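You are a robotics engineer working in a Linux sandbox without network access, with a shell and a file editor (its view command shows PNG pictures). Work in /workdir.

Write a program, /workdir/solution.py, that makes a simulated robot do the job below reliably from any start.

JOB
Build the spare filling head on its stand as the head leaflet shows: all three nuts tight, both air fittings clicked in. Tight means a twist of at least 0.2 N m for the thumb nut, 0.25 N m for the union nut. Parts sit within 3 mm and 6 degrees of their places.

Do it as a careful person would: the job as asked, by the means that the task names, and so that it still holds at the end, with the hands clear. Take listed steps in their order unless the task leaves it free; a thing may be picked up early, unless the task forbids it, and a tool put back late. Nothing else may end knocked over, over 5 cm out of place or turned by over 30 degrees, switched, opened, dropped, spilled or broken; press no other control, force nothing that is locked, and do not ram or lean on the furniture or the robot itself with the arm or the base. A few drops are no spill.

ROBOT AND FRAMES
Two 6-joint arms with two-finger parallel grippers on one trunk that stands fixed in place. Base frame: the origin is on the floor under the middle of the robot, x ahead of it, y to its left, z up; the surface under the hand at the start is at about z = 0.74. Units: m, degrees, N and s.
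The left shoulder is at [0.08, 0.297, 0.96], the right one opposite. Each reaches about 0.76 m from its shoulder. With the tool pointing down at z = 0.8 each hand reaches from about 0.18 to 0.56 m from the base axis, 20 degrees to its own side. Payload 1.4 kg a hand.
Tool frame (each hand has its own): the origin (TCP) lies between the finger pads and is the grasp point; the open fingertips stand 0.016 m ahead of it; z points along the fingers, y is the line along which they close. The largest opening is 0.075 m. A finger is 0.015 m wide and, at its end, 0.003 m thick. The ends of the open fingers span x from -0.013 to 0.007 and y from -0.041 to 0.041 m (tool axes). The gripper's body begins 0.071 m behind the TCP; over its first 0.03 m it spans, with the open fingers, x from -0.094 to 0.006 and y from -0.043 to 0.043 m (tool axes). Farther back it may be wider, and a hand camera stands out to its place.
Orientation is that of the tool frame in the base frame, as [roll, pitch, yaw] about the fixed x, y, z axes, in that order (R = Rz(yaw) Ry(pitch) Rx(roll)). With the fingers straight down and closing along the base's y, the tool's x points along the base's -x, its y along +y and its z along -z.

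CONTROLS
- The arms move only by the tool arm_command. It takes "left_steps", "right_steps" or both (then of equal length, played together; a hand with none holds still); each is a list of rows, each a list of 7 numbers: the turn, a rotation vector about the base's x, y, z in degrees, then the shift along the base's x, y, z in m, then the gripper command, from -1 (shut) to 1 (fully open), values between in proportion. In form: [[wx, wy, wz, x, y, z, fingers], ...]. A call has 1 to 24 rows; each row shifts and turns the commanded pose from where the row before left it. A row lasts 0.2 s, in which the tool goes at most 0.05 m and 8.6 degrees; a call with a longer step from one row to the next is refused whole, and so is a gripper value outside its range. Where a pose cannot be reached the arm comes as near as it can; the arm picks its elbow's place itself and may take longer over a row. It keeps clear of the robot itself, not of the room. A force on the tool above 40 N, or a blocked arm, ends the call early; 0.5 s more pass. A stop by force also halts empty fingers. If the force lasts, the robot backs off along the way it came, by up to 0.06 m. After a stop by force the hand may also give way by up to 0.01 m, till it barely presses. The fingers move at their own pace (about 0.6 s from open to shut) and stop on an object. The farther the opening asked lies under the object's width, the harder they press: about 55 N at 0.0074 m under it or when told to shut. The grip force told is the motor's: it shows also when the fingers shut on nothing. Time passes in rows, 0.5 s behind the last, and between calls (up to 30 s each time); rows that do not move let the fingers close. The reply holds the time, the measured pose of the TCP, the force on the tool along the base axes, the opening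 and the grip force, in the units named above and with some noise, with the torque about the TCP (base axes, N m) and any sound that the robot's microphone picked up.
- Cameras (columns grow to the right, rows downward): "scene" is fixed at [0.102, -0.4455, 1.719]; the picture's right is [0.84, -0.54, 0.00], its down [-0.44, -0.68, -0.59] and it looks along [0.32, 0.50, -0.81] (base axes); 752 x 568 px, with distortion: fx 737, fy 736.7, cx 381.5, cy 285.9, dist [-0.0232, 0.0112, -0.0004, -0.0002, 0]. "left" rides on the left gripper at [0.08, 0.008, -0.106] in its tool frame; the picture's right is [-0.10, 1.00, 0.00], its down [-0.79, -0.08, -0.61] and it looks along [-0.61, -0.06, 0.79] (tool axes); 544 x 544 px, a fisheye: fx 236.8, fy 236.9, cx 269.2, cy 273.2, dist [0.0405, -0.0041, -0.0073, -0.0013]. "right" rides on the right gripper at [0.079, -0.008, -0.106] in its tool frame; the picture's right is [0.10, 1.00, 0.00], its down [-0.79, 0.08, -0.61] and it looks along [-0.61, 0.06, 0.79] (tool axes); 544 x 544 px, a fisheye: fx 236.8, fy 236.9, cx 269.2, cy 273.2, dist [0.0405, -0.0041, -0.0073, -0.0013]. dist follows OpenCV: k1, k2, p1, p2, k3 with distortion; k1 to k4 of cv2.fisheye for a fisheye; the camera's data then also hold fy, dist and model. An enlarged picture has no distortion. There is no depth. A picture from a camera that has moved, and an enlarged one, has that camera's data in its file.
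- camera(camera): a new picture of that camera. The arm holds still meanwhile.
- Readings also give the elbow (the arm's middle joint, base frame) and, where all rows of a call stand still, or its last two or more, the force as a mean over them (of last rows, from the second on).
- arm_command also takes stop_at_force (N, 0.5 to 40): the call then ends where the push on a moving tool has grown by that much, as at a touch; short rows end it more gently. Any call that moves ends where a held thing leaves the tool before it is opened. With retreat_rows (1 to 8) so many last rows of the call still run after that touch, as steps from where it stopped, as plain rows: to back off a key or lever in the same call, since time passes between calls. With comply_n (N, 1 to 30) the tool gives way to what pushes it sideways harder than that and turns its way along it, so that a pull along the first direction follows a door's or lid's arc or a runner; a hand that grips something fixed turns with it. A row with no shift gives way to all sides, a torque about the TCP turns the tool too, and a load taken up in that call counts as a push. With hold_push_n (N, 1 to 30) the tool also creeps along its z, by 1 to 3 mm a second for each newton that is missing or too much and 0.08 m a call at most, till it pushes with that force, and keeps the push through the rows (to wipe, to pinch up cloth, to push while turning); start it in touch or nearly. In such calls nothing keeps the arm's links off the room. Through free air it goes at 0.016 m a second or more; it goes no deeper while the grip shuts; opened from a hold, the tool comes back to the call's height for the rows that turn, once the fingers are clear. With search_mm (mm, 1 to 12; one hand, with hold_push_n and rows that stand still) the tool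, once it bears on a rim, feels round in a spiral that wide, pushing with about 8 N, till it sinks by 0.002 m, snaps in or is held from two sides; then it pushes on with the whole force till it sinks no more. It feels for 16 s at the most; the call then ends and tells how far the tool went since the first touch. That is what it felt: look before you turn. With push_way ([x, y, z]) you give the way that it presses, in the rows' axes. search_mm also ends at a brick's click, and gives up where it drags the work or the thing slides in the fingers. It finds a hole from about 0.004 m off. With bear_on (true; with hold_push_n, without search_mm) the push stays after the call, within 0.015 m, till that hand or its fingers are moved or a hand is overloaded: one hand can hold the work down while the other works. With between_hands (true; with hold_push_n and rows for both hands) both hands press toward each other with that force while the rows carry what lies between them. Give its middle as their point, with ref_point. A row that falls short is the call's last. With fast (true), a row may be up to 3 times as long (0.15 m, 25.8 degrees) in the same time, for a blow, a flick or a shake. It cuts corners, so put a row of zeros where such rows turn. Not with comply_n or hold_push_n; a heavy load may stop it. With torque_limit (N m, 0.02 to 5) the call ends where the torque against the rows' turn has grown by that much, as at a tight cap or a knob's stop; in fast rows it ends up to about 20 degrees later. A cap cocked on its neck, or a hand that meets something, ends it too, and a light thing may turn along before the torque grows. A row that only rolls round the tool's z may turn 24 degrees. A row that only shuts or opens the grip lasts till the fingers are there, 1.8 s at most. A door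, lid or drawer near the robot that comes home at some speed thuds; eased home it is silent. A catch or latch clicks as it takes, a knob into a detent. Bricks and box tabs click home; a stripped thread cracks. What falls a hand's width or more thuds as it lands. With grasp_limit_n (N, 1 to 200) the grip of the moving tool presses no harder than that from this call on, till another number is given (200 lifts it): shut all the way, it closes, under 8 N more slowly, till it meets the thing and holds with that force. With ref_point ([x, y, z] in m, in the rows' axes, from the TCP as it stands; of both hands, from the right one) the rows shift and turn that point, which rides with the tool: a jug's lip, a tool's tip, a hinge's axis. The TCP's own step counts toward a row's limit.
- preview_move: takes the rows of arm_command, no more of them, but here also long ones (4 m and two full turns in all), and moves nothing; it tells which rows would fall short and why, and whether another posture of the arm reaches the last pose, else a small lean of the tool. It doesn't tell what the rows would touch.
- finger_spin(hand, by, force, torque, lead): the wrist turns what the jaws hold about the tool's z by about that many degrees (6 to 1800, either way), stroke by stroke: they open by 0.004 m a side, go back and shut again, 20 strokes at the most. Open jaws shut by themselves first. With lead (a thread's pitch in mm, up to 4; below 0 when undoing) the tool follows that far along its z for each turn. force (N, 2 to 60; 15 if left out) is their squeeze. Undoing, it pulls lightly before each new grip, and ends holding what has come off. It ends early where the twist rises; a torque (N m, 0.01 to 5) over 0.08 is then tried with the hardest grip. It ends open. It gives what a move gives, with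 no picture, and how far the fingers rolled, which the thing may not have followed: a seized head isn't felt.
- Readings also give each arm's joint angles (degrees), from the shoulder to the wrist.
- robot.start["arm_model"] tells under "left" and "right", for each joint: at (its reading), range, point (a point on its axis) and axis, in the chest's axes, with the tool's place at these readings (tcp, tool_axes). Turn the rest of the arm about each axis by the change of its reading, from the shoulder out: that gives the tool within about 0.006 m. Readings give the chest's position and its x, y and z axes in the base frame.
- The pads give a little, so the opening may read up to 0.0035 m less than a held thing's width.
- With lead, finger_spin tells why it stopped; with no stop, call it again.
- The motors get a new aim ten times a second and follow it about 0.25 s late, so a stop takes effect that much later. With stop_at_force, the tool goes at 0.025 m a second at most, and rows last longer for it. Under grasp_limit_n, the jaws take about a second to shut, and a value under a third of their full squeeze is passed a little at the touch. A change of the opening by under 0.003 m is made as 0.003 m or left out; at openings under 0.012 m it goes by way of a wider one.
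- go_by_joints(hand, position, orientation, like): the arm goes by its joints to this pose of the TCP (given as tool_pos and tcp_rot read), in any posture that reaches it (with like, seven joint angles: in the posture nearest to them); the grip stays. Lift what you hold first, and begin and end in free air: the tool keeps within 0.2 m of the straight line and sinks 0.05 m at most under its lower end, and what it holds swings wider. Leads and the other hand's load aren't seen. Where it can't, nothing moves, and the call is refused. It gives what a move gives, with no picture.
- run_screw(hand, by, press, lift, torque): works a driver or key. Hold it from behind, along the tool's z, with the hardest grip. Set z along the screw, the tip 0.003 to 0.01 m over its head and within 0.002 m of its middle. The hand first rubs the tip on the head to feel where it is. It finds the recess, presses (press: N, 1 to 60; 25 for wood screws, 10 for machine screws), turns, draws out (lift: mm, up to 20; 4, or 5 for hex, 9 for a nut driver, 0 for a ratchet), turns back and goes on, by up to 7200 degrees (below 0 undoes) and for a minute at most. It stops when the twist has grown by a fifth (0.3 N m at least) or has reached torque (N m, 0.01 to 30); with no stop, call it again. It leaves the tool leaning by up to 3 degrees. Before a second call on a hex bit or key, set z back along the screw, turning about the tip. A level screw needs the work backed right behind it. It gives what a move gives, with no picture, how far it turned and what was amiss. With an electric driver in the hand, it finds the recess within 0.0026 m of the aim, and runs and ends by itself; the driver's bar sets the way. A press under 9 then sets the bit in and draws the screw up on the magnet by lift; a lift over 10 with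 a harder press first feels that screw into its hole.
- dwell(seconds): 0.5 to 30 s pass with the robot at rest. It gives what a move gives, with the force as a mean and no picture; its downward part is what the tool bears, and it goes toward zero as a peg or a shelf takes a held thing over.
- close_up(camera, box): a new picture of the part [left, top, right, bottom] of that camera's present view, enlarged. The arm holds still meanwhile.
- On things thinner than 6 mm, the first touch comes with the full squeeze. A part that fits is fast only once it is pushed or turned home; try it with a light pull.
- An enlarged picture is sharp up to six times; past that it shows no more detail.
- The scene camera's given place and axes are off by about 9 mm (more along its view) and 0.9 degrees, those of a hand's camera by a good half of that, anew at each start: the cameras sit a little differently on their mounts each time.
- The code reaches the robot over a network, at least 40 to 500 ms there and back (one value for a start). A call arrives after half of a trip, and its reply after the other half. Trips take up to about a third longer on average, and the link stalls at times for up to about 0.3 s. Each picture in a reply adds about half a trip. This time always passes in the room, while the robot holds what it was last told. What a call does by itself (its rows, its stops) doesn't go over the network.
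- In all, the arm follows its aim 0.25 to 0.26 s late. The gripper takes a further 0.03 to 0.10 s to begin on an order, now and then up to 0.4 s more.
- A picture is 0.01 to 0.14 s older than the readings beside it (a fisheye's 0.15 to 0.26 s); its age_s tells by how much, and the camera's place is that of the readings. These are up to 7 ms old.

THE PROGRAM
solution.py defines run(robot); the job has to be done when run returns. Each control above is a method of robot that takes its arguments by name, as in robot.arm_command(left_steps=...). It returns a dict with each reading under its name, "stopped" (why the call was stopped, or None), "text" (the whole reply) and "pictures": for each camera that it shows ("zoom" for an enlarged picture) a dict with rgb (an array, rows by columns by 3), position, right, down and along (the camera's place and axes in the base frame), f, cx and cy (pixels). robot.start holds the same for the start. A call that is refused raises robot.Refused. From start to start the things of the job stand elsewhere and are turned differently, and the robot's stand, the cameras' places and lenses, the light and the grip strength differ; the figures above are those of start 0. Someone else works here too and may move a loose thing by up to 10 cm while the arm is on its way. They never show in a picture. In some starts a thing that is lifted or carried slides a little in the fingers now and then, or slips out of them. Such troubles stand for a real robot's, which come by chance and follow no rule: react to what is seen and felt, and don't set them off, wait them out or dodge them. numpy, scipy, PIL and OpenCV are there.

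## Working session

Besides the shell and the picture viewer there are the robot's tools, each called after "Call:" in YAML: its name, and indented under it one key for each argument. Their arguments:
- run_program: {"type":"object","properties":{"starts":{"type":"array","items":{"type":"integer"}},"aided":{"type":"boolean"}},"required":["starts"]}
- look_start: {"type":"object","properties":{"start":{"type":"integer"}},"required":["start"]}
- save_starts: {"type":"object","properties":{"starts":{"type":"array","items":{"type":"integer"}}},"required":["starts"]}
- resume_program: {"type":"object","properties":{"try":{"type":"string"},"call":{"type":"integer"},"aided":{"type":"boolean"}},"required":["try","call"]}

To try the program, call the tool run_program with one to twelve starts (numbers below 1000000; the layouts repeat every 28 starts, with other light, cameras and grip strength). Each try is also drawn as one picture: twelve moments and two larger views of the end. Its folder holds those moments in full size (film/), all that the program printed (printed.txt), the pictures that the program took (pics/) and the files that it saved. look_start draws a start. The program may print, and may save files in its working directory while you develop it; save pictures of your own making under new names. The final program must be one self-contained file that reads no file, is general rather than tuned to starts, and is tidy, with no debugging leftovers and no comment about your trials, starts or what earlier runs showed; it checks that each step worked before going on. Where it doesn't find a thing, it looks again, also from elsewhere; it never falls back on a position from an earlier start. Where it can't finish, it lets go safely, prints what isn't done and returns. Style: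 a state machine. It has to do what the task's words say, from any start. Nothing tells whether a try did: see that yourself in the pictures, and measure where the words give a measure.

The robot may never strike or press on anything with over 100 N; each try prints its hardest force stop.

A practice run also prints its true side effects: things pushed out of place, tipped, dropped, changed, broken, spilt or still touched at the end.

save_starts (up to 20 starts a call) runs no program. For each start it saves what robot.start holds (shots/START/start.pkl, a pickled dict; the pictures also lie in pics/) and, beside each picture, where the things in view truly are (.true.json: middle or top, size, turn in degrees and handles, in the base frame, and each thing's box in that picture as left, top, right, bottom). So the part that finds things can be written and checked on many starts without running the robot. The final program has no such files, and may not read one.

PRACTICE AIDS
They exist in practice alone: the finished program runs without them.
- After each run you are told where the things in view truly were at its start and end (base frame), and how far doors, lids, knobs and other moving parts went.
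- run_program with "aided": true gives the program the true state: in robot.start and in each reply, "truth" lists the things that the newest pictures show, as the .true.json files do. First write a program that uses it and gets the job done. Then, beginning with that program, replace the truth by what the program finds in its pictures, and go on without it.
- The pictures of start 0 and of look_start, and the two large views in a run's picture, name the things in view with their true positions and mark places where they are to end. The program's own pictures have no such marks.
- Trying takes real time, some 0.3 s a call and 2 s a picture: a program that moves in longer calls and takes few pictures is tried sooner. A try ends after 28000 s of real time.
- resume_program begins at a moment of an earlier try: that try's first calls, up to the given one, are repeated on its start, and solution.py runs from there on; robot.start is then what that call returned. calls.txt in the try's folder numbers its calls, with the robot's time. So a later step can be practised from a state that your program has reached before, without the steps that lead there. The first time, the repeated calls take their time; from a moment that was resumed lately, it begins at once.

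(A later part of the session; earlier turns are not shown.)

```bash
cd /workdir; wc -l src/*.py; cat src/j_plan.py
```

```text
   196 src/a_geom.py
   301 src/b_shapes.py
    77 src/c_models.py
    73 src/c_robot.py
   322 src/d_view.py
    92 src/e_calib.py
   218 src/f_arm.py
   182 src/g_parts.py
   110 src/h_sight.py
   237 src/i_find.py
   302 src/j_plan.py
   512 src/k_job.py
  2622 total


# --------------------------------------------------------------------------
# Planning: grips, places to set a part down, and ways through the air
# --------------------------------------------------------------------------

HOVER = 28 * MM


@dataclasses.dataclass
class Move:
    """One carry of a part: the tool's poses at both ends, and the part's pose at the end."""
    cost: float
    part: Part
    arm: Arm
    width: float
    opening: float
    grip: np.ndarray
    place: np.ndarray
    goal: np.ndarray
    final: bool
    tight: bool = False
    origin: np.ndarray = None
    setbacks: int = 0


class Planner:
    MARGINS = np.array([9, 5.5, 3]) * MM
    SKEWS = np.array([0, -22, 22, -44, 44, -67, 67, 90]) * DEG
    ROOMY, AIRY = 8 * MM, 18 * MM

    def __init__(self, arms, calibration, world):
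        self.arms, self.calibration, self.world = arms, calibration, world
        self.daring, self.failures = 0, []

    def slack(self, arm, postures, opening, bodies, enough, floor=None, load=()):
        """How far the arm keeps clear beyond its margins; fingertips may come down to a floor."""
        centres, radii = arm_balls(arm.frames(postures), opening, load)
        if floor is not None:
            centres[..., 2] += np.clip(floor + 9 * MM - centres[..., 2], 0, 4.5 * MM) * (radii < 2.6 * MM)
        as_read = clearance(*arm_balls(arm.chain.frames(postures), opening), [Body(TRUNK, pose())], enough)
        return np.minimum(as_read, clearance(centres, radii, [*bodies, self.world.surroundings], enough))

    def entry(self, part):
        """The height over its seat at which a part is well clear of what it goes into."""
        lifts = np.arange(0, 140, 2) * MM
        points = apply(part.drawn, part.kind.points) + lifts[:, None, None] * EZ
        far = clearance(points, np.zeros(points.shape[1]), self.world.before(part), 20 * MM)
        return lifts[far < 11 * MM].max()

    def effort(self, arm, tools, lifts):
        """How awkward these tool poses are for an arm, and its postures there at each lift."""
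        postures = arm.solve(np.stack([shifted(tools, EZ * lift) for lift in lifts], -3))
        room = arm.chain.room(postures).min(-1)
        cost = 2 * np.maximum(0, 1 - room / (22 * DEG)) ** 2 + postures[..., 0, 4:] ** 2 @ [0.5, 0.25]
        return np.where(room > (2 if self.daring else 4.5) * DEG, cost + self.distrust(arm, tools), np.inf), postures

    def distrust(self, arm, tools):
        """A cost for tool poses like those with which an arm has lately failed."""
        return sum(2 * np.exp(3 * (np.einsum("...ij,ij", tools[..., :3, :3], T[:3, :3]) - 3))
                   * (np.linalg.norm((tools - T)[..., :2, 3], axis=-1) < 60 * MM) for who, T in self.failures if who is arm)

    def tools(self, part, T, skews):
        """For each grip of a part at pose T: the tool's poses, and how far each is askew to a lying part."""
        grips = part.kind.grips[0][:, None]
        if part.kind.folds or abs(T[2, 2]) > 0.9:
            return T @ part.kind.turns @ grips, np.zeros(len(part.kind.turns))
        tools = T @ hinge(2, bearing(T[2, :2]) + np.array([0, math.pi])) @ grips
        tools, skews = np.repeat(tools @ pose(PAD), len(skews), 1), np.tile(skews, 2)
        tools[..., :3, :3] = hinge(2, skews)[:, :3, :3] @ tools[..., :3, :3]
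        return tools @ pose(-PAD), abs(skews)

    def holds(self, arm, part, T, lift, bodies=None, seat=False, wanted=True):
        """For each grip of a part at pose T: the least cost, the tool's pose, the opening and if it is a tight place."""
        grips, widths, costs = part.kind.grips
        tools, skews = self.tools(part, T, self.SKEWS if T is part.T else [0])
        cost, postures = self.effort(arm, tools, np.linspace(0, 1, 3) ** 1.5 * lift)
        cost[(abs(tools[..., 2, 1]) > 0.2) | (tools[..., 2, 2] > 0.2) | ~np.reshape(wanted, (-1, 1))] = np.inf
        cost += ((np.arccos(np.clip(-tools[..., 2, 2], -1, 1)) - 20 * DEG) / ((40 if seat else 60) * DEG)) ** 2
        cost += costs[:, None] + skews / (11 * DEG)
        lengths = np.ptp(part.shape.corners[:, 2]) + 2 * abs((grips @ pose(PAD))[:, 2, 3:] - part.shape.middle[2])
        spans = np.minimum((widths[:, None] + 16 * MM * np.sin(skews)) / np.cos(skews),
                           widths[:, None] * np.cos(skews) + lengths.round(2) * np.sin(skews))
        cost[spans > OPEN - 6 * MM] = np.inf
        openings, tight = np.zeros(cost.shape), np.zeros(cost.shape, bool)
        fitted = seat or (T is part.T and part.entered)
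        floor = np.inf if fitted else part.floor(T)
        for span in np.unique(spans[np.isfinite(cost)]) if bodies is not None else ():
            chosen, tried = np.nonzero(np.isfinite(cost) & (spans == span)), np.minimum(span + 2 * self.MARGINS, OPEN)
            slack = np.array([self.slack(arm, postures[chosen].reshape(-1, 6), opening, bodies, self.ROOMY, floor)
                              .reshape(-1, 3).min(1) for opening in tried])
            slack = np.minimum.accumulate(slack[::-1])[::-1]
            crowding = 2 * (1 - slack / self.ROOMY) ** 2 + [[0.3 * fitted], [0.3 * (not fitted)], [2]] - np.minimum(slack, 0) / MM
            crowding[slack < -(2 + self.daring) * MM * (T is part.T)] = np.inf
            cost[chosen] += crowding.min(0)
            openings[chosen], tight[chosen] = tried[crowding.argmin(0)], crowding.min(0) > 1.8
        best = np.arange(len(cost)), cost.argmin(1)
        return cost[best], tools[best], openings[best], tight[best]

    def seat_holds(self, arm, part, bodies):
        T = shifted(part.drawn, EZ * part.kind.drop)
        return self.holds(arm, part, T, self.entry(part) - part.kind.drop, bodies, seat=True)

    @functools.lru_cache(maxsize=40)
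    def later_holds(self, arm, part):
        return self.seat_holds(arm, part, self.world.before(part))

    @staticmethod
    def move(part, arm, pick, place, goal, final):
        best = (pick[0] + place[0]).argmin()
        return Move(pick[0][best] + place[0][best], part, arm, part.kind.grips[1][best], pick[2][best],
                    inv(part.T) @ pick[1][best], place[1][best], goal, final, pick[3][best])

    def direct(self, part, bodies):
        """The best move that takes a part straight to its seat; its cost may be infinite."""
        moves = []
        for arm in self.arms.values():
            pick = self.holds(arm, part, part.T, HOVER, bodies)
            moves.append(self.move(part, arm, pick, self.seat_holds(arm, part, bodies), part.seat, True))
        return min(moves, key=lambda move: move.cost)

    def onward(self, part, T, bodies=None):
        """The cost of taking a part from pose T to its seat when its turn has come, or else of standing it up."""
        costs, standing_up = [], np.where((part.kind.grips[0][:, 2, 2] < -0.55) & (T[2, 2] < 0.9), 9, np.inf)
        for arm in self.arms.values():
            seat = np.minimum(self.later_holds(arm, part)[0], standing_up)
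            costs.append((self.holds(arm, part, T, HOVER, bodies, wanted=np.isfinite(seat))[0] + seat).min())
        return min(costs)

    def spots(self, part):
        """Free places on the table, each with a cost for how cramped it is."""
        cells = self.world.grid(15 * MM).reshape(-1, 3)
        columns = cells[:, None] + np.array([4, 20, 60])[:, None] * EZ * MM
        things = [body for body in self.world.bodies(part) if body is not self.world.table]
        free = np.minimum(clearance(columns, np.zeros(3), things, 0.2), (cells[:, :2] - self.world.AREA[0]).min(1))
        free -= np.sort(part.shape.high - part.shape.low)[1] / 2
        shoulders = np.array([apply(self.calibration.base, arm.chain.foot) for arm in self.arms.values()])
        away = np.linalg.norm((cells[:, None] - shoulders)[..., :2], axis=-1)
        cost = 2 * np.maximum(0, 1 - free / (45 * MM)) ** 2
        rank = np.where(free > 12 * MM, cost + (away.min(1) / 0.1 - 3.6) ** 2 + away.max(1) / 0.3, np.inf)
        found = []
        while len(found) < 10 and np.isfinite(rank.min()):
            found.append((cells[rank.argmin()], cost[rank.argmin()]))
            rank[np.linalg.norm(cells - found[-1][0], axis=1) < 60 * MM] = np.inf
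        return found

    def stage(self, part, keep_clear=None):
        """The best move that sets a part down where it can be taken to its seat from, or None."""
        bodies = self.world.bodies(part)
        picks = {arm: self.holds(arm, part, part.T, HOVER, bodies) for arm in self.arms.values()}
        picks = {arm: pick for arm, pick in picks.items() if np.isfinite(pick[0]).any()}
        things = [body for body in bodies if body is not self.world.table]
        rests = [rest for rest in part.kind.rests if rest[2, 2] > 0.9 or (abs(rest[2, 2]) < 0.13 and part.T[2, 2] < 0.9)]
        options = []
        for (spot, cramped), rest in itertools.product(self.spots(part) if picks else (), rests):
            period = 360 if rest[2, 2] < 0.9 else 360 // (part.kind.folds or 360)
            for turn in range(0, period, 30):
                T = hinge(2, turn * DEG, spot) @ rest
                points = apply(T, part.kind.points)
                if clearance(points[None], np.zeros(len(points)), things, 20 * MM)[0] < 10 * MM:
                    continue
                if keep_clear is not None and norm(spot - keep_clear) < 0.15:
                    continue
                onward = self.onward(part, T)
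                for arm, pick in picks.items() if np.isfinite(onward) else ():
                    options.append((cramped + onward + (pick[0] + self.holds(arm, part, T, HOVER)[0]).min(), cramped, arm, T))
        moves, later = [], self.world.before(part) + [p for p in self.world.loose() if p is not part]
        for hope, cramped, arm, T in sorted(options, key=lambda option: option[0])[:40]:
            if not np.isfinite(hope) or len(moves) == 5:
                break
            place = self.holds(arm, part, T, HOVER, bodies, wanted=np.isfinite(picks[arm][0]))
            move = self.move(part, arm, picks[arm], place, T, False)
            if np.isfinite(move.cost):
                move.cost += cramped + self.onward(part, T, later)
            if np.isfinite(move.cost):
                moves.append(move)
        return min(moves, key=lambda move: move.cost, default=None)

    def aside(self, move):
        """Changes a move so that it sets the part down in a free place, lying as it does now."""
        arm, part = move.arm, move.part
        spots, cramped = zip(*self.spots(part))
        under = np.append(part.middle[:2], part.floor(part.T))
        motions = np.concatenate([hinge(2, np.arange(0, 360, 30) * DEG, spot) for spot in spots]) @ pose(-under)
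        cost, postures = self.effort(arm, motions @ arm.T, (0, HOVER))
        slack = self.slack(arm, postures[:, 0], move.opening, self.world.bodies(part), self.ROOMY, 0)
        best = motions[(cost + np.repeat(cramped, 12) + 9 * (1 - slack / self.ROOMY) ** 2).argmin()]
        move.goal, move.place, move.final = best @ part.T, best @ arm.T, False

    def unblock(self, part):
        """A move that takes away the nearest loose part that hems this one in, or None."""
        near = sorted((p for p in self.world.loose() if p is not part), key=lambda p: norm(p.middle - part.middle))
        for hope in (self.direct, self.any_hold):
            for count, neighbour in enumerate(near):
                if np.isfinite(hope(part, self.world.bodies(part, *near[:count + 1])).cost):
                    move = self.stage(neighbour, keep_clear=part.middle)
                    if move:
                        return move
        return None

    def any_hold(self, part, bodies):
        picks = [(arm, self.holds(arm, part, part.T, HOVER, bodies)) for arm in self.arms.values()]
        return min((self.move(part, arm, pick, pick, part.T, False) for arm, pick in picks), key=lambda move: move.cost)

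    def in_the_way(self, part):
        """Tells if a loose part has to be moved before the head is built up over it or in front of it."""
        points = abs(apply(part.T, part.kind.points))
        if ((points[:, 0] < 134 * MM) & (points[:, 1] < 42 * MM)).any():
            return True
        later = self.any_hold(part, self.world.before(part)).cost
        return later > self.any_hold(part, self.world.before(self.world.parts[0])).cost + 1.5

    def plan(self, part):
        """The next move toward seating a part, with narrower margins if need be; or None."""
        for self.daring in (0, 1.5, 3):
            move = self.next_move(part)
            if move:
                break
        self.daring = 0
        return move

    def next_move(self, part):
        direct = self.direct(part, self.world.bodies(part))
        staged = self.stage(part) if direct.cost > 6 else None
        if staged and staged.cost < direct.cost + 1 - 2 * part.handled:
            return staged
        return direct if np.isfinite(direct.cost) else self.unblock(part)

    def sweep(self, part):
        """The best stroke round a nut, as a move with a grip for each 10 degrees."""
        angles, options = np.arange(720, 0, -10) * DEG, []
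        for arm, (grip, width, _) in itertools.product(self.arms.values(), zip(*part.kind.grips)):
            if grip[0, 2] > -0.1 and grip[2, 2] < -0.49:
                tools, opening = hinge(2, angles) @ grip, min(width + 22 * MM, OPEN)
                postures = arm.solve(part.drawn @ tools)
                friction = abs(np.gradient(postures, 10 * DEG, axis=0)) @ (Arm.STIFFNESS * Arm.DRAG[0])
                free = (arm.chain.room(postures) > 9 * DEG) & (abs(postures[:, 4]) < 65 * DEG) & (friction < 3.5)
                free &= arm.chain.room(arm.solve(shifted(part.drawn, EZ * HOVER) @ tools)) > 3 * DEG
                free &= self.slack(arm, postures, opening, self.world.bodies(part), self.ROOMY, part.kind.seat) > 0
                for run in ndimage.find_objects(ndimage.label(free)[0]):
                    spare = max(0, len(tools[run]) - 17) // 2
                    run = slice(run[0].start + spare, run[0].stop - spare)
                    if len(tools[run]) > 5:
                        cost = 5 * friction[run].mean() - len(tools[run]) + 2 * self.distrust(arm, tools[run][0])
                        options.append(Move(cost, part, arm, width, opening, tools[run], None, part.seat, True))
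        if not options:
            raise Trouble(f"no room to turn the {part.kind.name}")
        return min(options, key=lambda move: move.cost)

    def straddle(self, part):
        """The best move that sets the fingertips on a cocked ring, beside its host and in line with its high side."""
        grips, widths, costs = part.host.kind.grips
        turns = hinge(2, np.arange(0, 360, 15) * DEG, part.seat[:3, 3] + EZ * (part.host.kind.seat - part.kind.seat + 4 * MM))
        tools, opening, options = (turns[:, None] @ grips[costs == 0]).reshape(-1, 4, 4), widths[0] + 4 * MM, []
        askew = 1 - abs(tools[:, :3, 1] @ heading(bearing(part.T[:3, 2])))
        for arm in self.arms.values():
            cost, postures = self.effort(arm, tools, (0, HOVER))
            slack = self.slack(arm, postures[:, 0], opening, self.world.bodies(part, part.host), 2 * MM)
            cost += 15 * askew + 6 * (1 + tools[:, 2, 2]) - np.minimum(slack, 0) / MM
            options.append(Move(cost.min(), part, arm, opening, opening, None, tools[cost.argmin()], part.seat, True))
        return min(options, key=lambda move: move.cost)

    def ladder(self, arm, q):
        """Ways out of a posture: straight up by more and more, and then also back."""
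        T = arm.frames(q)[-1]
        back = (apply(self.calibration.base, arm.chain.foot) - T[:3, 3]) * [1, 1, 0]
        back *= max(0, 1 - 0.3 / norm(back))
        ways, up = [[q]], [q]
        for lift in np.array([25, 55, 95, 140, 190, 245, 300]) * MM:
            if T[2, 3] + lift < 0.36:
                over, aside = (np.clip(arm.solve(shifted(T, EZ * lift + shift)), arm.chain.low + 4 * DEG,
                                       arm.chain.high - 4 * DEG) for shift in (0, back))
                up = up + [over]
                ways += [up, up + [aside]]
        return ways

    def route(self, arm, goal):
        """Postures that lead an arm to this one clear of everything, or None."""
        mate = arm.mate
        bodies = self.world.bodies(arm.part) + arm_bodies(mate.frames(), mate.opening)
        load = [np.insert(apply(arm.hold, arm.part.kind.points), 3, 0, axis=1)] if arm.part else []

        @functools.cache
        def slack(a, b):
            postures = np.linspace(a, b, 2 + int(max(abs(np.subtract(a, b)) * [3, 3, 2, 1.5, 1, 1]) / (6 * DEG)))
            return self.slack(arm, postures, max(arm.opening, arm.grip), bodies, self.AIRY, load=load).min()

        def length(way):
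            return (abs(np.diff(way, axis=0)) / Arm.STRIDE).max(1).sum()

        def climbs(way):
            least = min(slack(way[0], way[0]) - 1.5 * MM, 3 * MM)
            return all(slack(a, b) >= least for a, b in itertools.pairwise(way))

        outs, ins = ([way for way in (list(map(tuple, way)) for way in self.ladder(arm, q)) if climbs(way)]
                     for q in (arm.q, goal))
        ways = sorted(itertools.product(outs, ins), key=lambda pair: length(pair[0] + pair[1][::-1]))
        for wanted in (self.AIRY, self.AIRY / 2, 2 * MM):
            for out, home in ways:
                if slack(out[-1], home[-1]) >= wanted:
                    return list(np.array(out[1:] + home[::-1]))
        return None
```

```bash
cd /workdir; cat src/a_geom.py src/f_arm.py
```

```text
import contextlib
import copy
import dataclasses
import enum
import functools
import itertools
import math

import cv2
import numpy as np
from scipy import ndimage
from scipy.spatial import ConvexHull
from scipy.spatial.transform import Rotation

MM = 0.001
DEG = math.pi / 180
EX, EY, EZ = np.eye(3)
HANDS = ("left", "right")
OPEN = 75 * MM
RANDOM = np.random.default_rng(0)


# --------------------------------------------------------------------------
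# Poses (4 x 4 matrices)
# --------------------------------------------------------------------------

def unit(v):
    v = np.asarray(v, float)
    return v / np.maximum(np.linalg.norm(v, axis=-1, keepdims=True), 1e-12)


def norm(v):
    return float(np.linalg.norm(v))


def rot(vector):
    return cv2.Rodrigues(np.asarray(vector, float))[0]


def rotvec(matrix):
    return Rotation.from_matrix(matrix).as_rotvec()


def pose(position=(0, 0, 0), rotation=None):
    T = np.eye(4)
    T[:3, 3] = position
    if rotation is not None:
        T[:3, :3] = rotation
    return T


def hinge(axis, angle, position=(0, 0, 0)):
    """The pose at a position, turned about the axis of this number; many angles give a stack."""
    T = np.tile(pose(position), (*np.shape(angle), 1, 1))
    i, j = (axis + 1) % 3, (axis + 2) % 3
    T[..., i, i] = T[..., j, j] = np.cos(angle)
    T[..., j, i], T[..., i, j] = np.sin(angle), -np.sin(angle)
    return T


def inv(T):
    return pose(-T[:3, :3].T @ T[:3, 3], T[:3, :3].T)


def apply(T, points):
    return np.asarray(points) @ T[:3, :3].T + T[:3, 3]


def apply_each(poses, points):
    return points @ poses[:, :3, :3].transpose(0, 2, 1) + poses[:, None, :3, 3]


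def shifted(T, vector):
    return pose(vector) @ T


def turned(T, vector, about):
    R = rot(vector)
    return pose(about + R @ (T[:3, 3] - about), R @ T[:3, :3])


def between(A, B, share):
    turn = rotvec(B[:3, :3] @ A[:3, :3].T)
    return pose(A[:3, 3] + share * (B[:3, 3] - A[:3, 3]), rot(share * turn) @ A[:3, :3])


def gap(A, B):
    """Shift and turn, in base axes, that lead from pose A to pose B."""
    return B[:3, 3] - A[:3, 3], rotvec(B[:3, :3] @ A[:3, :3].T)


def swing(a, b):
    """The smallest turn, as a rotation vector, that lays direction a on b."""
    axis = np.cross(a, b)
    if norm(axis) < 1e-9:
        axis = np.cross(a, EX if abs(a[0]) < 0.9 else EY) * 1e-9
    return unit(axis) * math.atan2(norm(axis), np.dot(a, b))


def heading(angle):
    return np.array([math.cos(angle), math.sin(angle), 0.0])


def leaning(turn, tilt):
    """The tool's axes with the fingers leaning from straight down toward a heading."""
    return rot(EZ * turn) @ rot(EY * (math.pi - tilt))


def bearing(v):
    return math.atan2(v[1], v[0])


# --------------------------------------------------------------------------
# Arm kinematics
# --------------------------------------------------------------------------

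class Chain:
    """Closed-form kinematics of one arm.

    The angles are swivel, shoulder, elbow, wrist pitch, wrist yaw and roll,
    in radians; all are zero with the upper arm upright and the tool ahead.
    """
    SHOULDER, UPPER, FORE = 0.020, 0.264, (0.245, 0.060)
    WRIST, HAND, OFF_AXIS = 0.074, 0.1663, 0.044
    TOOL = pose((HAND, 0, -OFF_AXIS), [[0, 0, 1], [0, 1, 0], [-1, 0, 0]])
    MOTORS = [0, 1, 3, 4, 5, 6]
    MIDDLE = np.array([0, 0, 90, 0, 90, 0])

    def __init__(self, start, hand):
        model = start["arm_model"][hand]
        side = -1 if hand == "left" else 1
        self.sign = np.array([side, 1, 1, 1, -side, side])
        self.foot = np.array([*model["point"][0][:2], round(start["chest position"][2], 2)])
        ends = self.angles(np.array(model["range"]).T)
        self.low, self.high = ends.min(0), ends.max(0)

    def angles(self, reading):
        return (np.asarray(reading)[..., self.MOTORS] - self.MIDDLE) * self.sign * DEG

    def frames(self, q):
        """Poses of the upper arm, the forearm, the wrist and the tool, for one posture or a stack."""
        upper = hinge(2, q[..., 0], self.foot) @ hinge(1, q[..., 1], EX * self.SHOULDER)
        fore = upper @ hinge(1, q[..., 2], EZ * self.UPPER)
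        wrist = fore @ hinge(1, q[..., 3], (self.FORE[0], 0, self.FORE[1]))
        return upper, fore, wrist, wrist @ hinge(2, q[..., 4], EX * self.WRIST) @ hinge(0, q[..., 5]) @ self.TOOL

    def tool(self, q):
        return self.frames(q)[-1]

    def links(self, q):
        """Tool pose, a point on each joint's axis, and the axes."""
        upper, fore, wrist, T = self.frames(q)
        middle = apply(wrist, EX * self.WRIST)
        points = np.array([self.foot, upper[:3, 3], fore[:3, 3], wrist[:3, 3], middle, middle])
        return T, points, np.array([EZ, upper[:3, 1], upper[:3, 1], upper[:3, 1], wrist[:3, 2], T[:3, 2]])

    def jacobian(self, q):
        T, points, axes = self.links(q)
        return np.vstack([np.cross(axes, T[:3, 3] - points).T, axes.T])

    def room(self, q):
        """The angle left to the joints' ends and to a straight elbow."""
        bend = q[..., 2] + math.atan2(*self.FORE)
        return np.minimum(np.minimum(q - self.low, self.high - q).min(-1), bend - 15 * DEG)

    def solve(self, T):
        """Angles for one pose or a stack of poses; out of reach the elbow is all but straight."""
        T = np.asarray(T)
        x, y, z, p = (T[..., :3, i] for i in range(4))
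        w = p - z * self.HAND - x * self.OFF_AXIS - self.foot
        swivel = np.arctan2(w[..., 1], w[..., 0])
        c, s = np.cos(swivel), np.sin(swivel)
        yaw = np.arcsin(np.clip(c * z[..., 1] - s * z[..., 0], -1, 1))
        slope = np.arctan2(-z[..., 2], c * z[..., 0] + s * z[..., 1])
        up = np.stack([c * np.sin(slope), s * np.sin(slope), np.cos(slope)], -1)
        roll = np.arctan2((y * up).sum(-1), -(x * up).sum(-1))
        out = np.hypot(w[..., 0], w[..., 1]) - self.SHOULDER - self.WRIST * np.cos(slope)
        rise = w[..., 2] + self.WRIST * np.sin(slope)
        fore = math.hypot(*self.FORE)
        cosine = (out ** 2 + rise ** 2 - self.UPPER ** 2 - fore ** 2) / (2 * self.UPPER * fore)
        bend = np.arccos(np.clip(cosine, -1, math.cos(16 * DEG)))
        shoulder = np.arctan2(out, rise) - np.arctan2(fore * np.sin(bend), self.UPPER + fore * np.cos(bend))
        elbow = bend - math.atan2(*self.FORE)
        return np.stack([swivel, shoulder, elbow, slope - shoulder - elbow, yaw, roll], -1)

    def read(self, reply, hand):
        """Best estimate of the angles from a reply's joint, tool and elbow readings."""
        q = self.angles(reply[hand + "_joint angles"])
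        R = Rotation.from_euler("xyz", reply[hand + "_tcp_rot"], degrees=True).as_matrix()
        T, points, axes = self.links(q)
        elbow = np.cross(axes, points[2] - points).T * [1, 1, 0, 0, 0, 0]
        A = np.vstack([self.jacobian(q), elbow, np.eye(6)])
        b = np.concatenate([*gap(T, pose(reply[hand + "_tool_pos"], R)),
                            reply[hand + "_elbow"] - points[2], np.zeros(6)])
        weight = 1 / np.repeat([0.1 * MM, 0.05 * DEG, 0.3 * MM, 0.04 * DEG], [3, 3, 3, 6])
        return q + np.linalg.lstsq(A * weight[:, None], b * weight, rcond=None)[0]


# --------------------------------------------------------------------------
# Moving an arm whose joints are soft and stick
# --------------------------------------------------------------------------

class Trouble(Exception):
    """A step did not go as planned."""


class Stop(Trouble):
    """The robot ended a move early."""


class Arm:
    """Drives one arm by its joints. All poses are in world axes."""
    STIFFNESS = np.array([80, 80, 80, 10, 10, 10])
    BIAS = np.array([[0, -0.15, -0.23, 0.17, 0, 0], [0, 0, 0.28, -0.27, 0.4, 0]]) * DEG
    DRAG = np.array([[0.63, 1.22, 1.18, 1.41, 1.18, 1.0], [0, 2.7, 0.3, 0.39, 0, 0]]) * DEG
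    YIELD = np.array([0.35, 0.65, 0.5, 0.4, 0.4, 0.42])
    SCATTER = np.array([0.1, 0.2, 0.2, 0.05, 0.05, 0.06]) * DEG
    STRIDE = np.array([5, 5, 6, 8, 8, 8]) * DEG
    FOLDED = np.array([0, -40, 35, 75, 0, 0]) * DEG
    JOINTS = np.arange(6)

    def __init__(self, robot, hand, calibration):
        self.robot, self.hand, self.calibration = robot, hand, calibration
        self.chain = calibration.chains[hand]
        self.mate, self.part, self.hold, self.heard = None, None, np.eye(4), ""
        self.park = self.FOLDED + np.eye(6)[0] * math.copysign(88 * DEG, self.chain.foot[1])
        self.read(robot.start)
        self.aim, self.commanded, self.grip = self.q, self.chain.tool(self.q), OPEN
        self.drag, self.kick = np.zeros((2, 6)), np.full((2, 6), 1.33)

    def read(self, reply):
        self.reply, self.q = reply, self.chain.read(reply, self.hand)
        self.opening = reply[self.hand + "_opening"]
        self.heard += reply.get("heard") or ""
        if self.part is not None:
            self.part.T = self.T @ self.hold

    def carry(self, part):
        """From now on this part (or nothing) rides with the tool."""
        self.part = part
        if part is not None:
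            self.hold = inv(self.T) @ part.T

    def frames(self, q=None):
        return self.calibration.frames(self.hand, self.q if q is None else q)

    @property
    def T(self):
        return self.frames()[-1]

    @property
    def foot(self):
        return apply(self.calibration.base, self.chain.foot) * [1, 1, 0]

    @property
    def parked(self):
        return abs(self.q - self.park).max() < 5 * DEG

    def solve(self, T):
        return self.calibration.solve(self.hand, T)

    def jacobian(self, q, point):
        """Twist of the tool about one of its points, for each joint."""
        return carry(self.frames(q)[-1][:3, :3] @ point) @ self.calibration.jacobian(self.hand, q)

    def strain(self, q, force, point):
        """How far the aim must lead the joints for a point of the tool to exert this force."""
        return self.jacobian(q, point)[:3].T @ force / self.STIFFNESS

    def slack(self, q):
        """The aim at which the joints rest in the middle of their friction."""
        aim = q + self.BIAS[0] + self.BIAS[1] * Calibration.levers(q)
        if self.part is None:
            return aim
        return aim + self.strain(q, EZ * self.part.kind.weight, apply(self.hold, self.part.shape.middle))

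    def rows(self, aims):
        """The rows that lead through these aims, each with the aim and the commanded pose that it ends on."""
        lowest = np.maximum(self.chain.low, [-9, -9, 5 * DEG - math.atan2(*Chain.FORE), -9, -9, -9])
        ahead = [np.clip(aim, lowest, self.chain.high) for aim in aims[::-1]]
        here, T, rows = self.aim, self.commanded, []
        while ahead:
            shift, turn = gap(T, self.chain.tool(ahead[-1]))
            if norm(shift) > 49 * MM or norm(turn) > 8.5 * DEG:
                ahead.append((here + ahead[-1]) / 2)
            else:
                shift, turn = shift.round(4), (turn / DEG).round(2)
                here, T = ahead.pop(), pose(T[:3, 3] + shift, rot(turn * DEG) @ T[:3, :3])
                rows.append(([*map(float, (*turn, *shift)), float(2 * self.grip / OPEN - 1)], here, T))
        return rows

    def send(self, aims, **options):
        rows = self.rows(aims)
        for batch in np.array_split(np.arange(len(rows)), math.ceil(len(rows) / 24)):
            reply = self.robot.arm_command(**{self.hand + "_steps": [rows[index][0] for index in batch]}, **options)
            self.read(reply)
            self.mate.read(reply)
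            self.aim, self.commanded = rows[batch[-1]][1:]
            if reply["stopped"] or any("out of reach" in key for key in reply):
                self.retake()
                self.mate.retake()
                raise Stop(f"the {self.hand} arm {reply['stopped'] or 'fell short'}")

    def retake(self):
        """Aims the arm at where it is, so that its aim is known."""
        position, orientation, angles = (self.reply[self.hand + key] for key in ("_tool_pos", "_tcp_rot", "_joint angles"))
        self.aim = self.q
        self.commanded = pose(position, Rotation.from_euler("xyz", orientation, degrees=True).as_matrix())
        self.read(self.robot.go_by_joints(hand=self.hand, position=position, orientation=orientation, like=angles))

    def fingers(self, opening, force=200):
        self.grip = float(np.clip(opening, 0, OPEN))
        self.send([self.aim], grasp_limit_n=force)

    def lead(self, q, step):
        """How far the aim must run ahead of the joints for them to slide along a step."""
        drag = self.DRAG[0] + self.DRAG[1] * Calibration.levers(q) + self.drag[(step > 0) * 1, self.JOINTS]
        return np.clip(step / (0.1 * DEG), -1, 1) * drag

    def track(self, postures, pace):
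        """Aims that draw the joints through these postures, slowly at first and at the end."""
        postures = np.array([self.q, *postures])
        steps = np.diff(postures, axis=0)
        lengths = []
        for q, step in zip(postures, steps):
            twist = self.chain.jacobian(q + step / 2) @ step
            lengths.append(max(*abs(step) / self.STRIDE, norm(twist[:3]) / (38 * MM), norm(twist[3:]) / (7 * DEG), 1e-6))
        marks = np.cumsum([0, *lengths]) / pace
        speeds = np.array([0.1, 0.5] + [1] * max(0, math.ceil(marks[-1] - 1.45)) + [0.6, 0.2, 0.05])
        aims = []
        for mark in np.cumsum(speeds) * marks[-1] / speeds.sum():
            leg = min(np.searchsorted(marks, mark), len(steps)) - 1
            q = postures[leg] + steps[leg] * (mark - marks[leg]) * pace / lengths[leg]
            aims.append(self.slack(q) + self.lead(q, steps[leg]))
        return aims

    def glide(self, postures, pace=1.0, free=True):
        """Moves through these postures; in free air it learns the friction from where it ends."""
        last = postures[-1] - [self.q, *postures][-2]
        self.send(self.track(postures, pace) + [self.slack(postures[-1])])
        if free:
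            short = np.clip((postures[-1] - self.q) * np.sign(last), -0.6 * DEG, 0.6 * DEG)
            self.drag[(last > 0) * 1, self.JOINTS] += 0.15 * short * (abs(last) > DEG)

    def line(self, goal):
        """Postures along the straight way to a pose."""
        T = self.T
        shift, turn = gap(T, goal)
        count = math.ceil(max(norm(shift) / (25 * MM), norm(turn) / (10 * DEG), 0.1))
        return list(self.solve(np.array([between(T, goal, (k + 1) / count) for k in range(count)])))

    def nudge(self, step):
        """Shifts the joints by a small step, with a brief tug that just overcomes their friction."""
        before, side, way = self.q, ((step > 0) * 1, self.JOINTS), np.sign(step)
        tug = self.kick[side] * self.lead(before, way) + step / self.YIELD
        with contextlib.suppress(Stop):
            self.send([self.slack(before) + tug, self.slack(before + step)])
        moved = (self.q - before) * way
        short = np.clip((abs(step) - moved) / self.YIELD / self.DRAG[0], -0.4, 0.4)
        stuck = moved < np.minimum(0.04 * DEG, abs(step) / 2)
        self.kick[side] = np.clip(self.kick[side] + abs(way) * (0.25 * short + 0.06 * stuck), 0.9, 1.8)

    def settle(self, goal, point, way=EZ, across=MM, along=1.5 * MM, turn=1.5 * DEG, tries=8, sink=np.inf):
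        """Nudges the arm till a point of the tool is where the goal has it, or has sunk too far under that."""
        def weights(across):
            W = np.eye(6) / turn
            W[:3, :3] = np.eye(3) / across + np.outer(way, way) * (1 / along - 1 / across)
            return W

        def best_step(W, joints):
            options = []
            for count in range(1, len(joints) + 1):
                for some in map(list, itertools.combinations(joints, count)):
                    A, step = W @ J[:, some], np.zeros(6)
                    step[some] = np.linalg.lstsq(A, W @ miss, rcond=None)[0]
                    left = norm(W @ (miss - J @ step))
                    options.append((left ** 2 + norm(A * self.SCATTER[some]) ** 2 / 2, left, step))
            return min(options, key=lambda option: option[0])[1:]

        for attempt in range(tries + 1):
            T, J = self.T, self.jacobian(self.q, point)
            miss = np.concatenate([apply(goal, point) - apply(T, point), gap(T, goal)[1]])
            if norm(weights(across) @ miss) < 1:
                return True
            if attempt == tries or miss[2] > sink:
                return False
            left, step = best_step(weights(across), (3, 4, 5))
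            if left > 0.75 and attempt < tries - 3:
                step = best_step(weights(max(across, 2.5 * MM)), range(6))[1]
            if abs(step).max() > 1.2 * DEG:
                self.glide([self.q + step], pace=0.3, free=False)
            else:
                self.nudge(step)

    def relax(self):
        self.send([self.slack(self.q)])

    def press(self, postures, point, force, shake=0.0, rounds=1, pace=0.3):
        """Moves through these postures and ends bearing down on a point, shaking the wrist if asked."""
        q = postures[-1]
        aims, push = self.track(postures, pace), self.strain(q, -EZ * force, point)
        firm = aims[-1] + push
        aims += [aims[-1] + push * share for share in np.linspace(0, 1, 2 + int(force / 5))[1:]]
        if shake:
            firm[3:] = (self.slack(q) + push)[3:]
            sway = abs(self.lead(q, np.ones(6))) + shake
            for k in range(1, 6 * rounds + 1):
                aims.append(firm + sway * min(1, k / 4) * [0, 0, 0, math.cos(k), math.sin(k), math.cos(1.6 * k)])
        self.send(aims + [firm])

    def stroke(self, postures, point, force):
        """Turns a nut through these postures, bearing down on it; gives the torque read at the end."""
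        self.send([aim + self.strain(aim, -EZ * force, point) for aim in self.track(postures[1:], 1)])
        return self.reply[self.hand + "_moment"][2]
```

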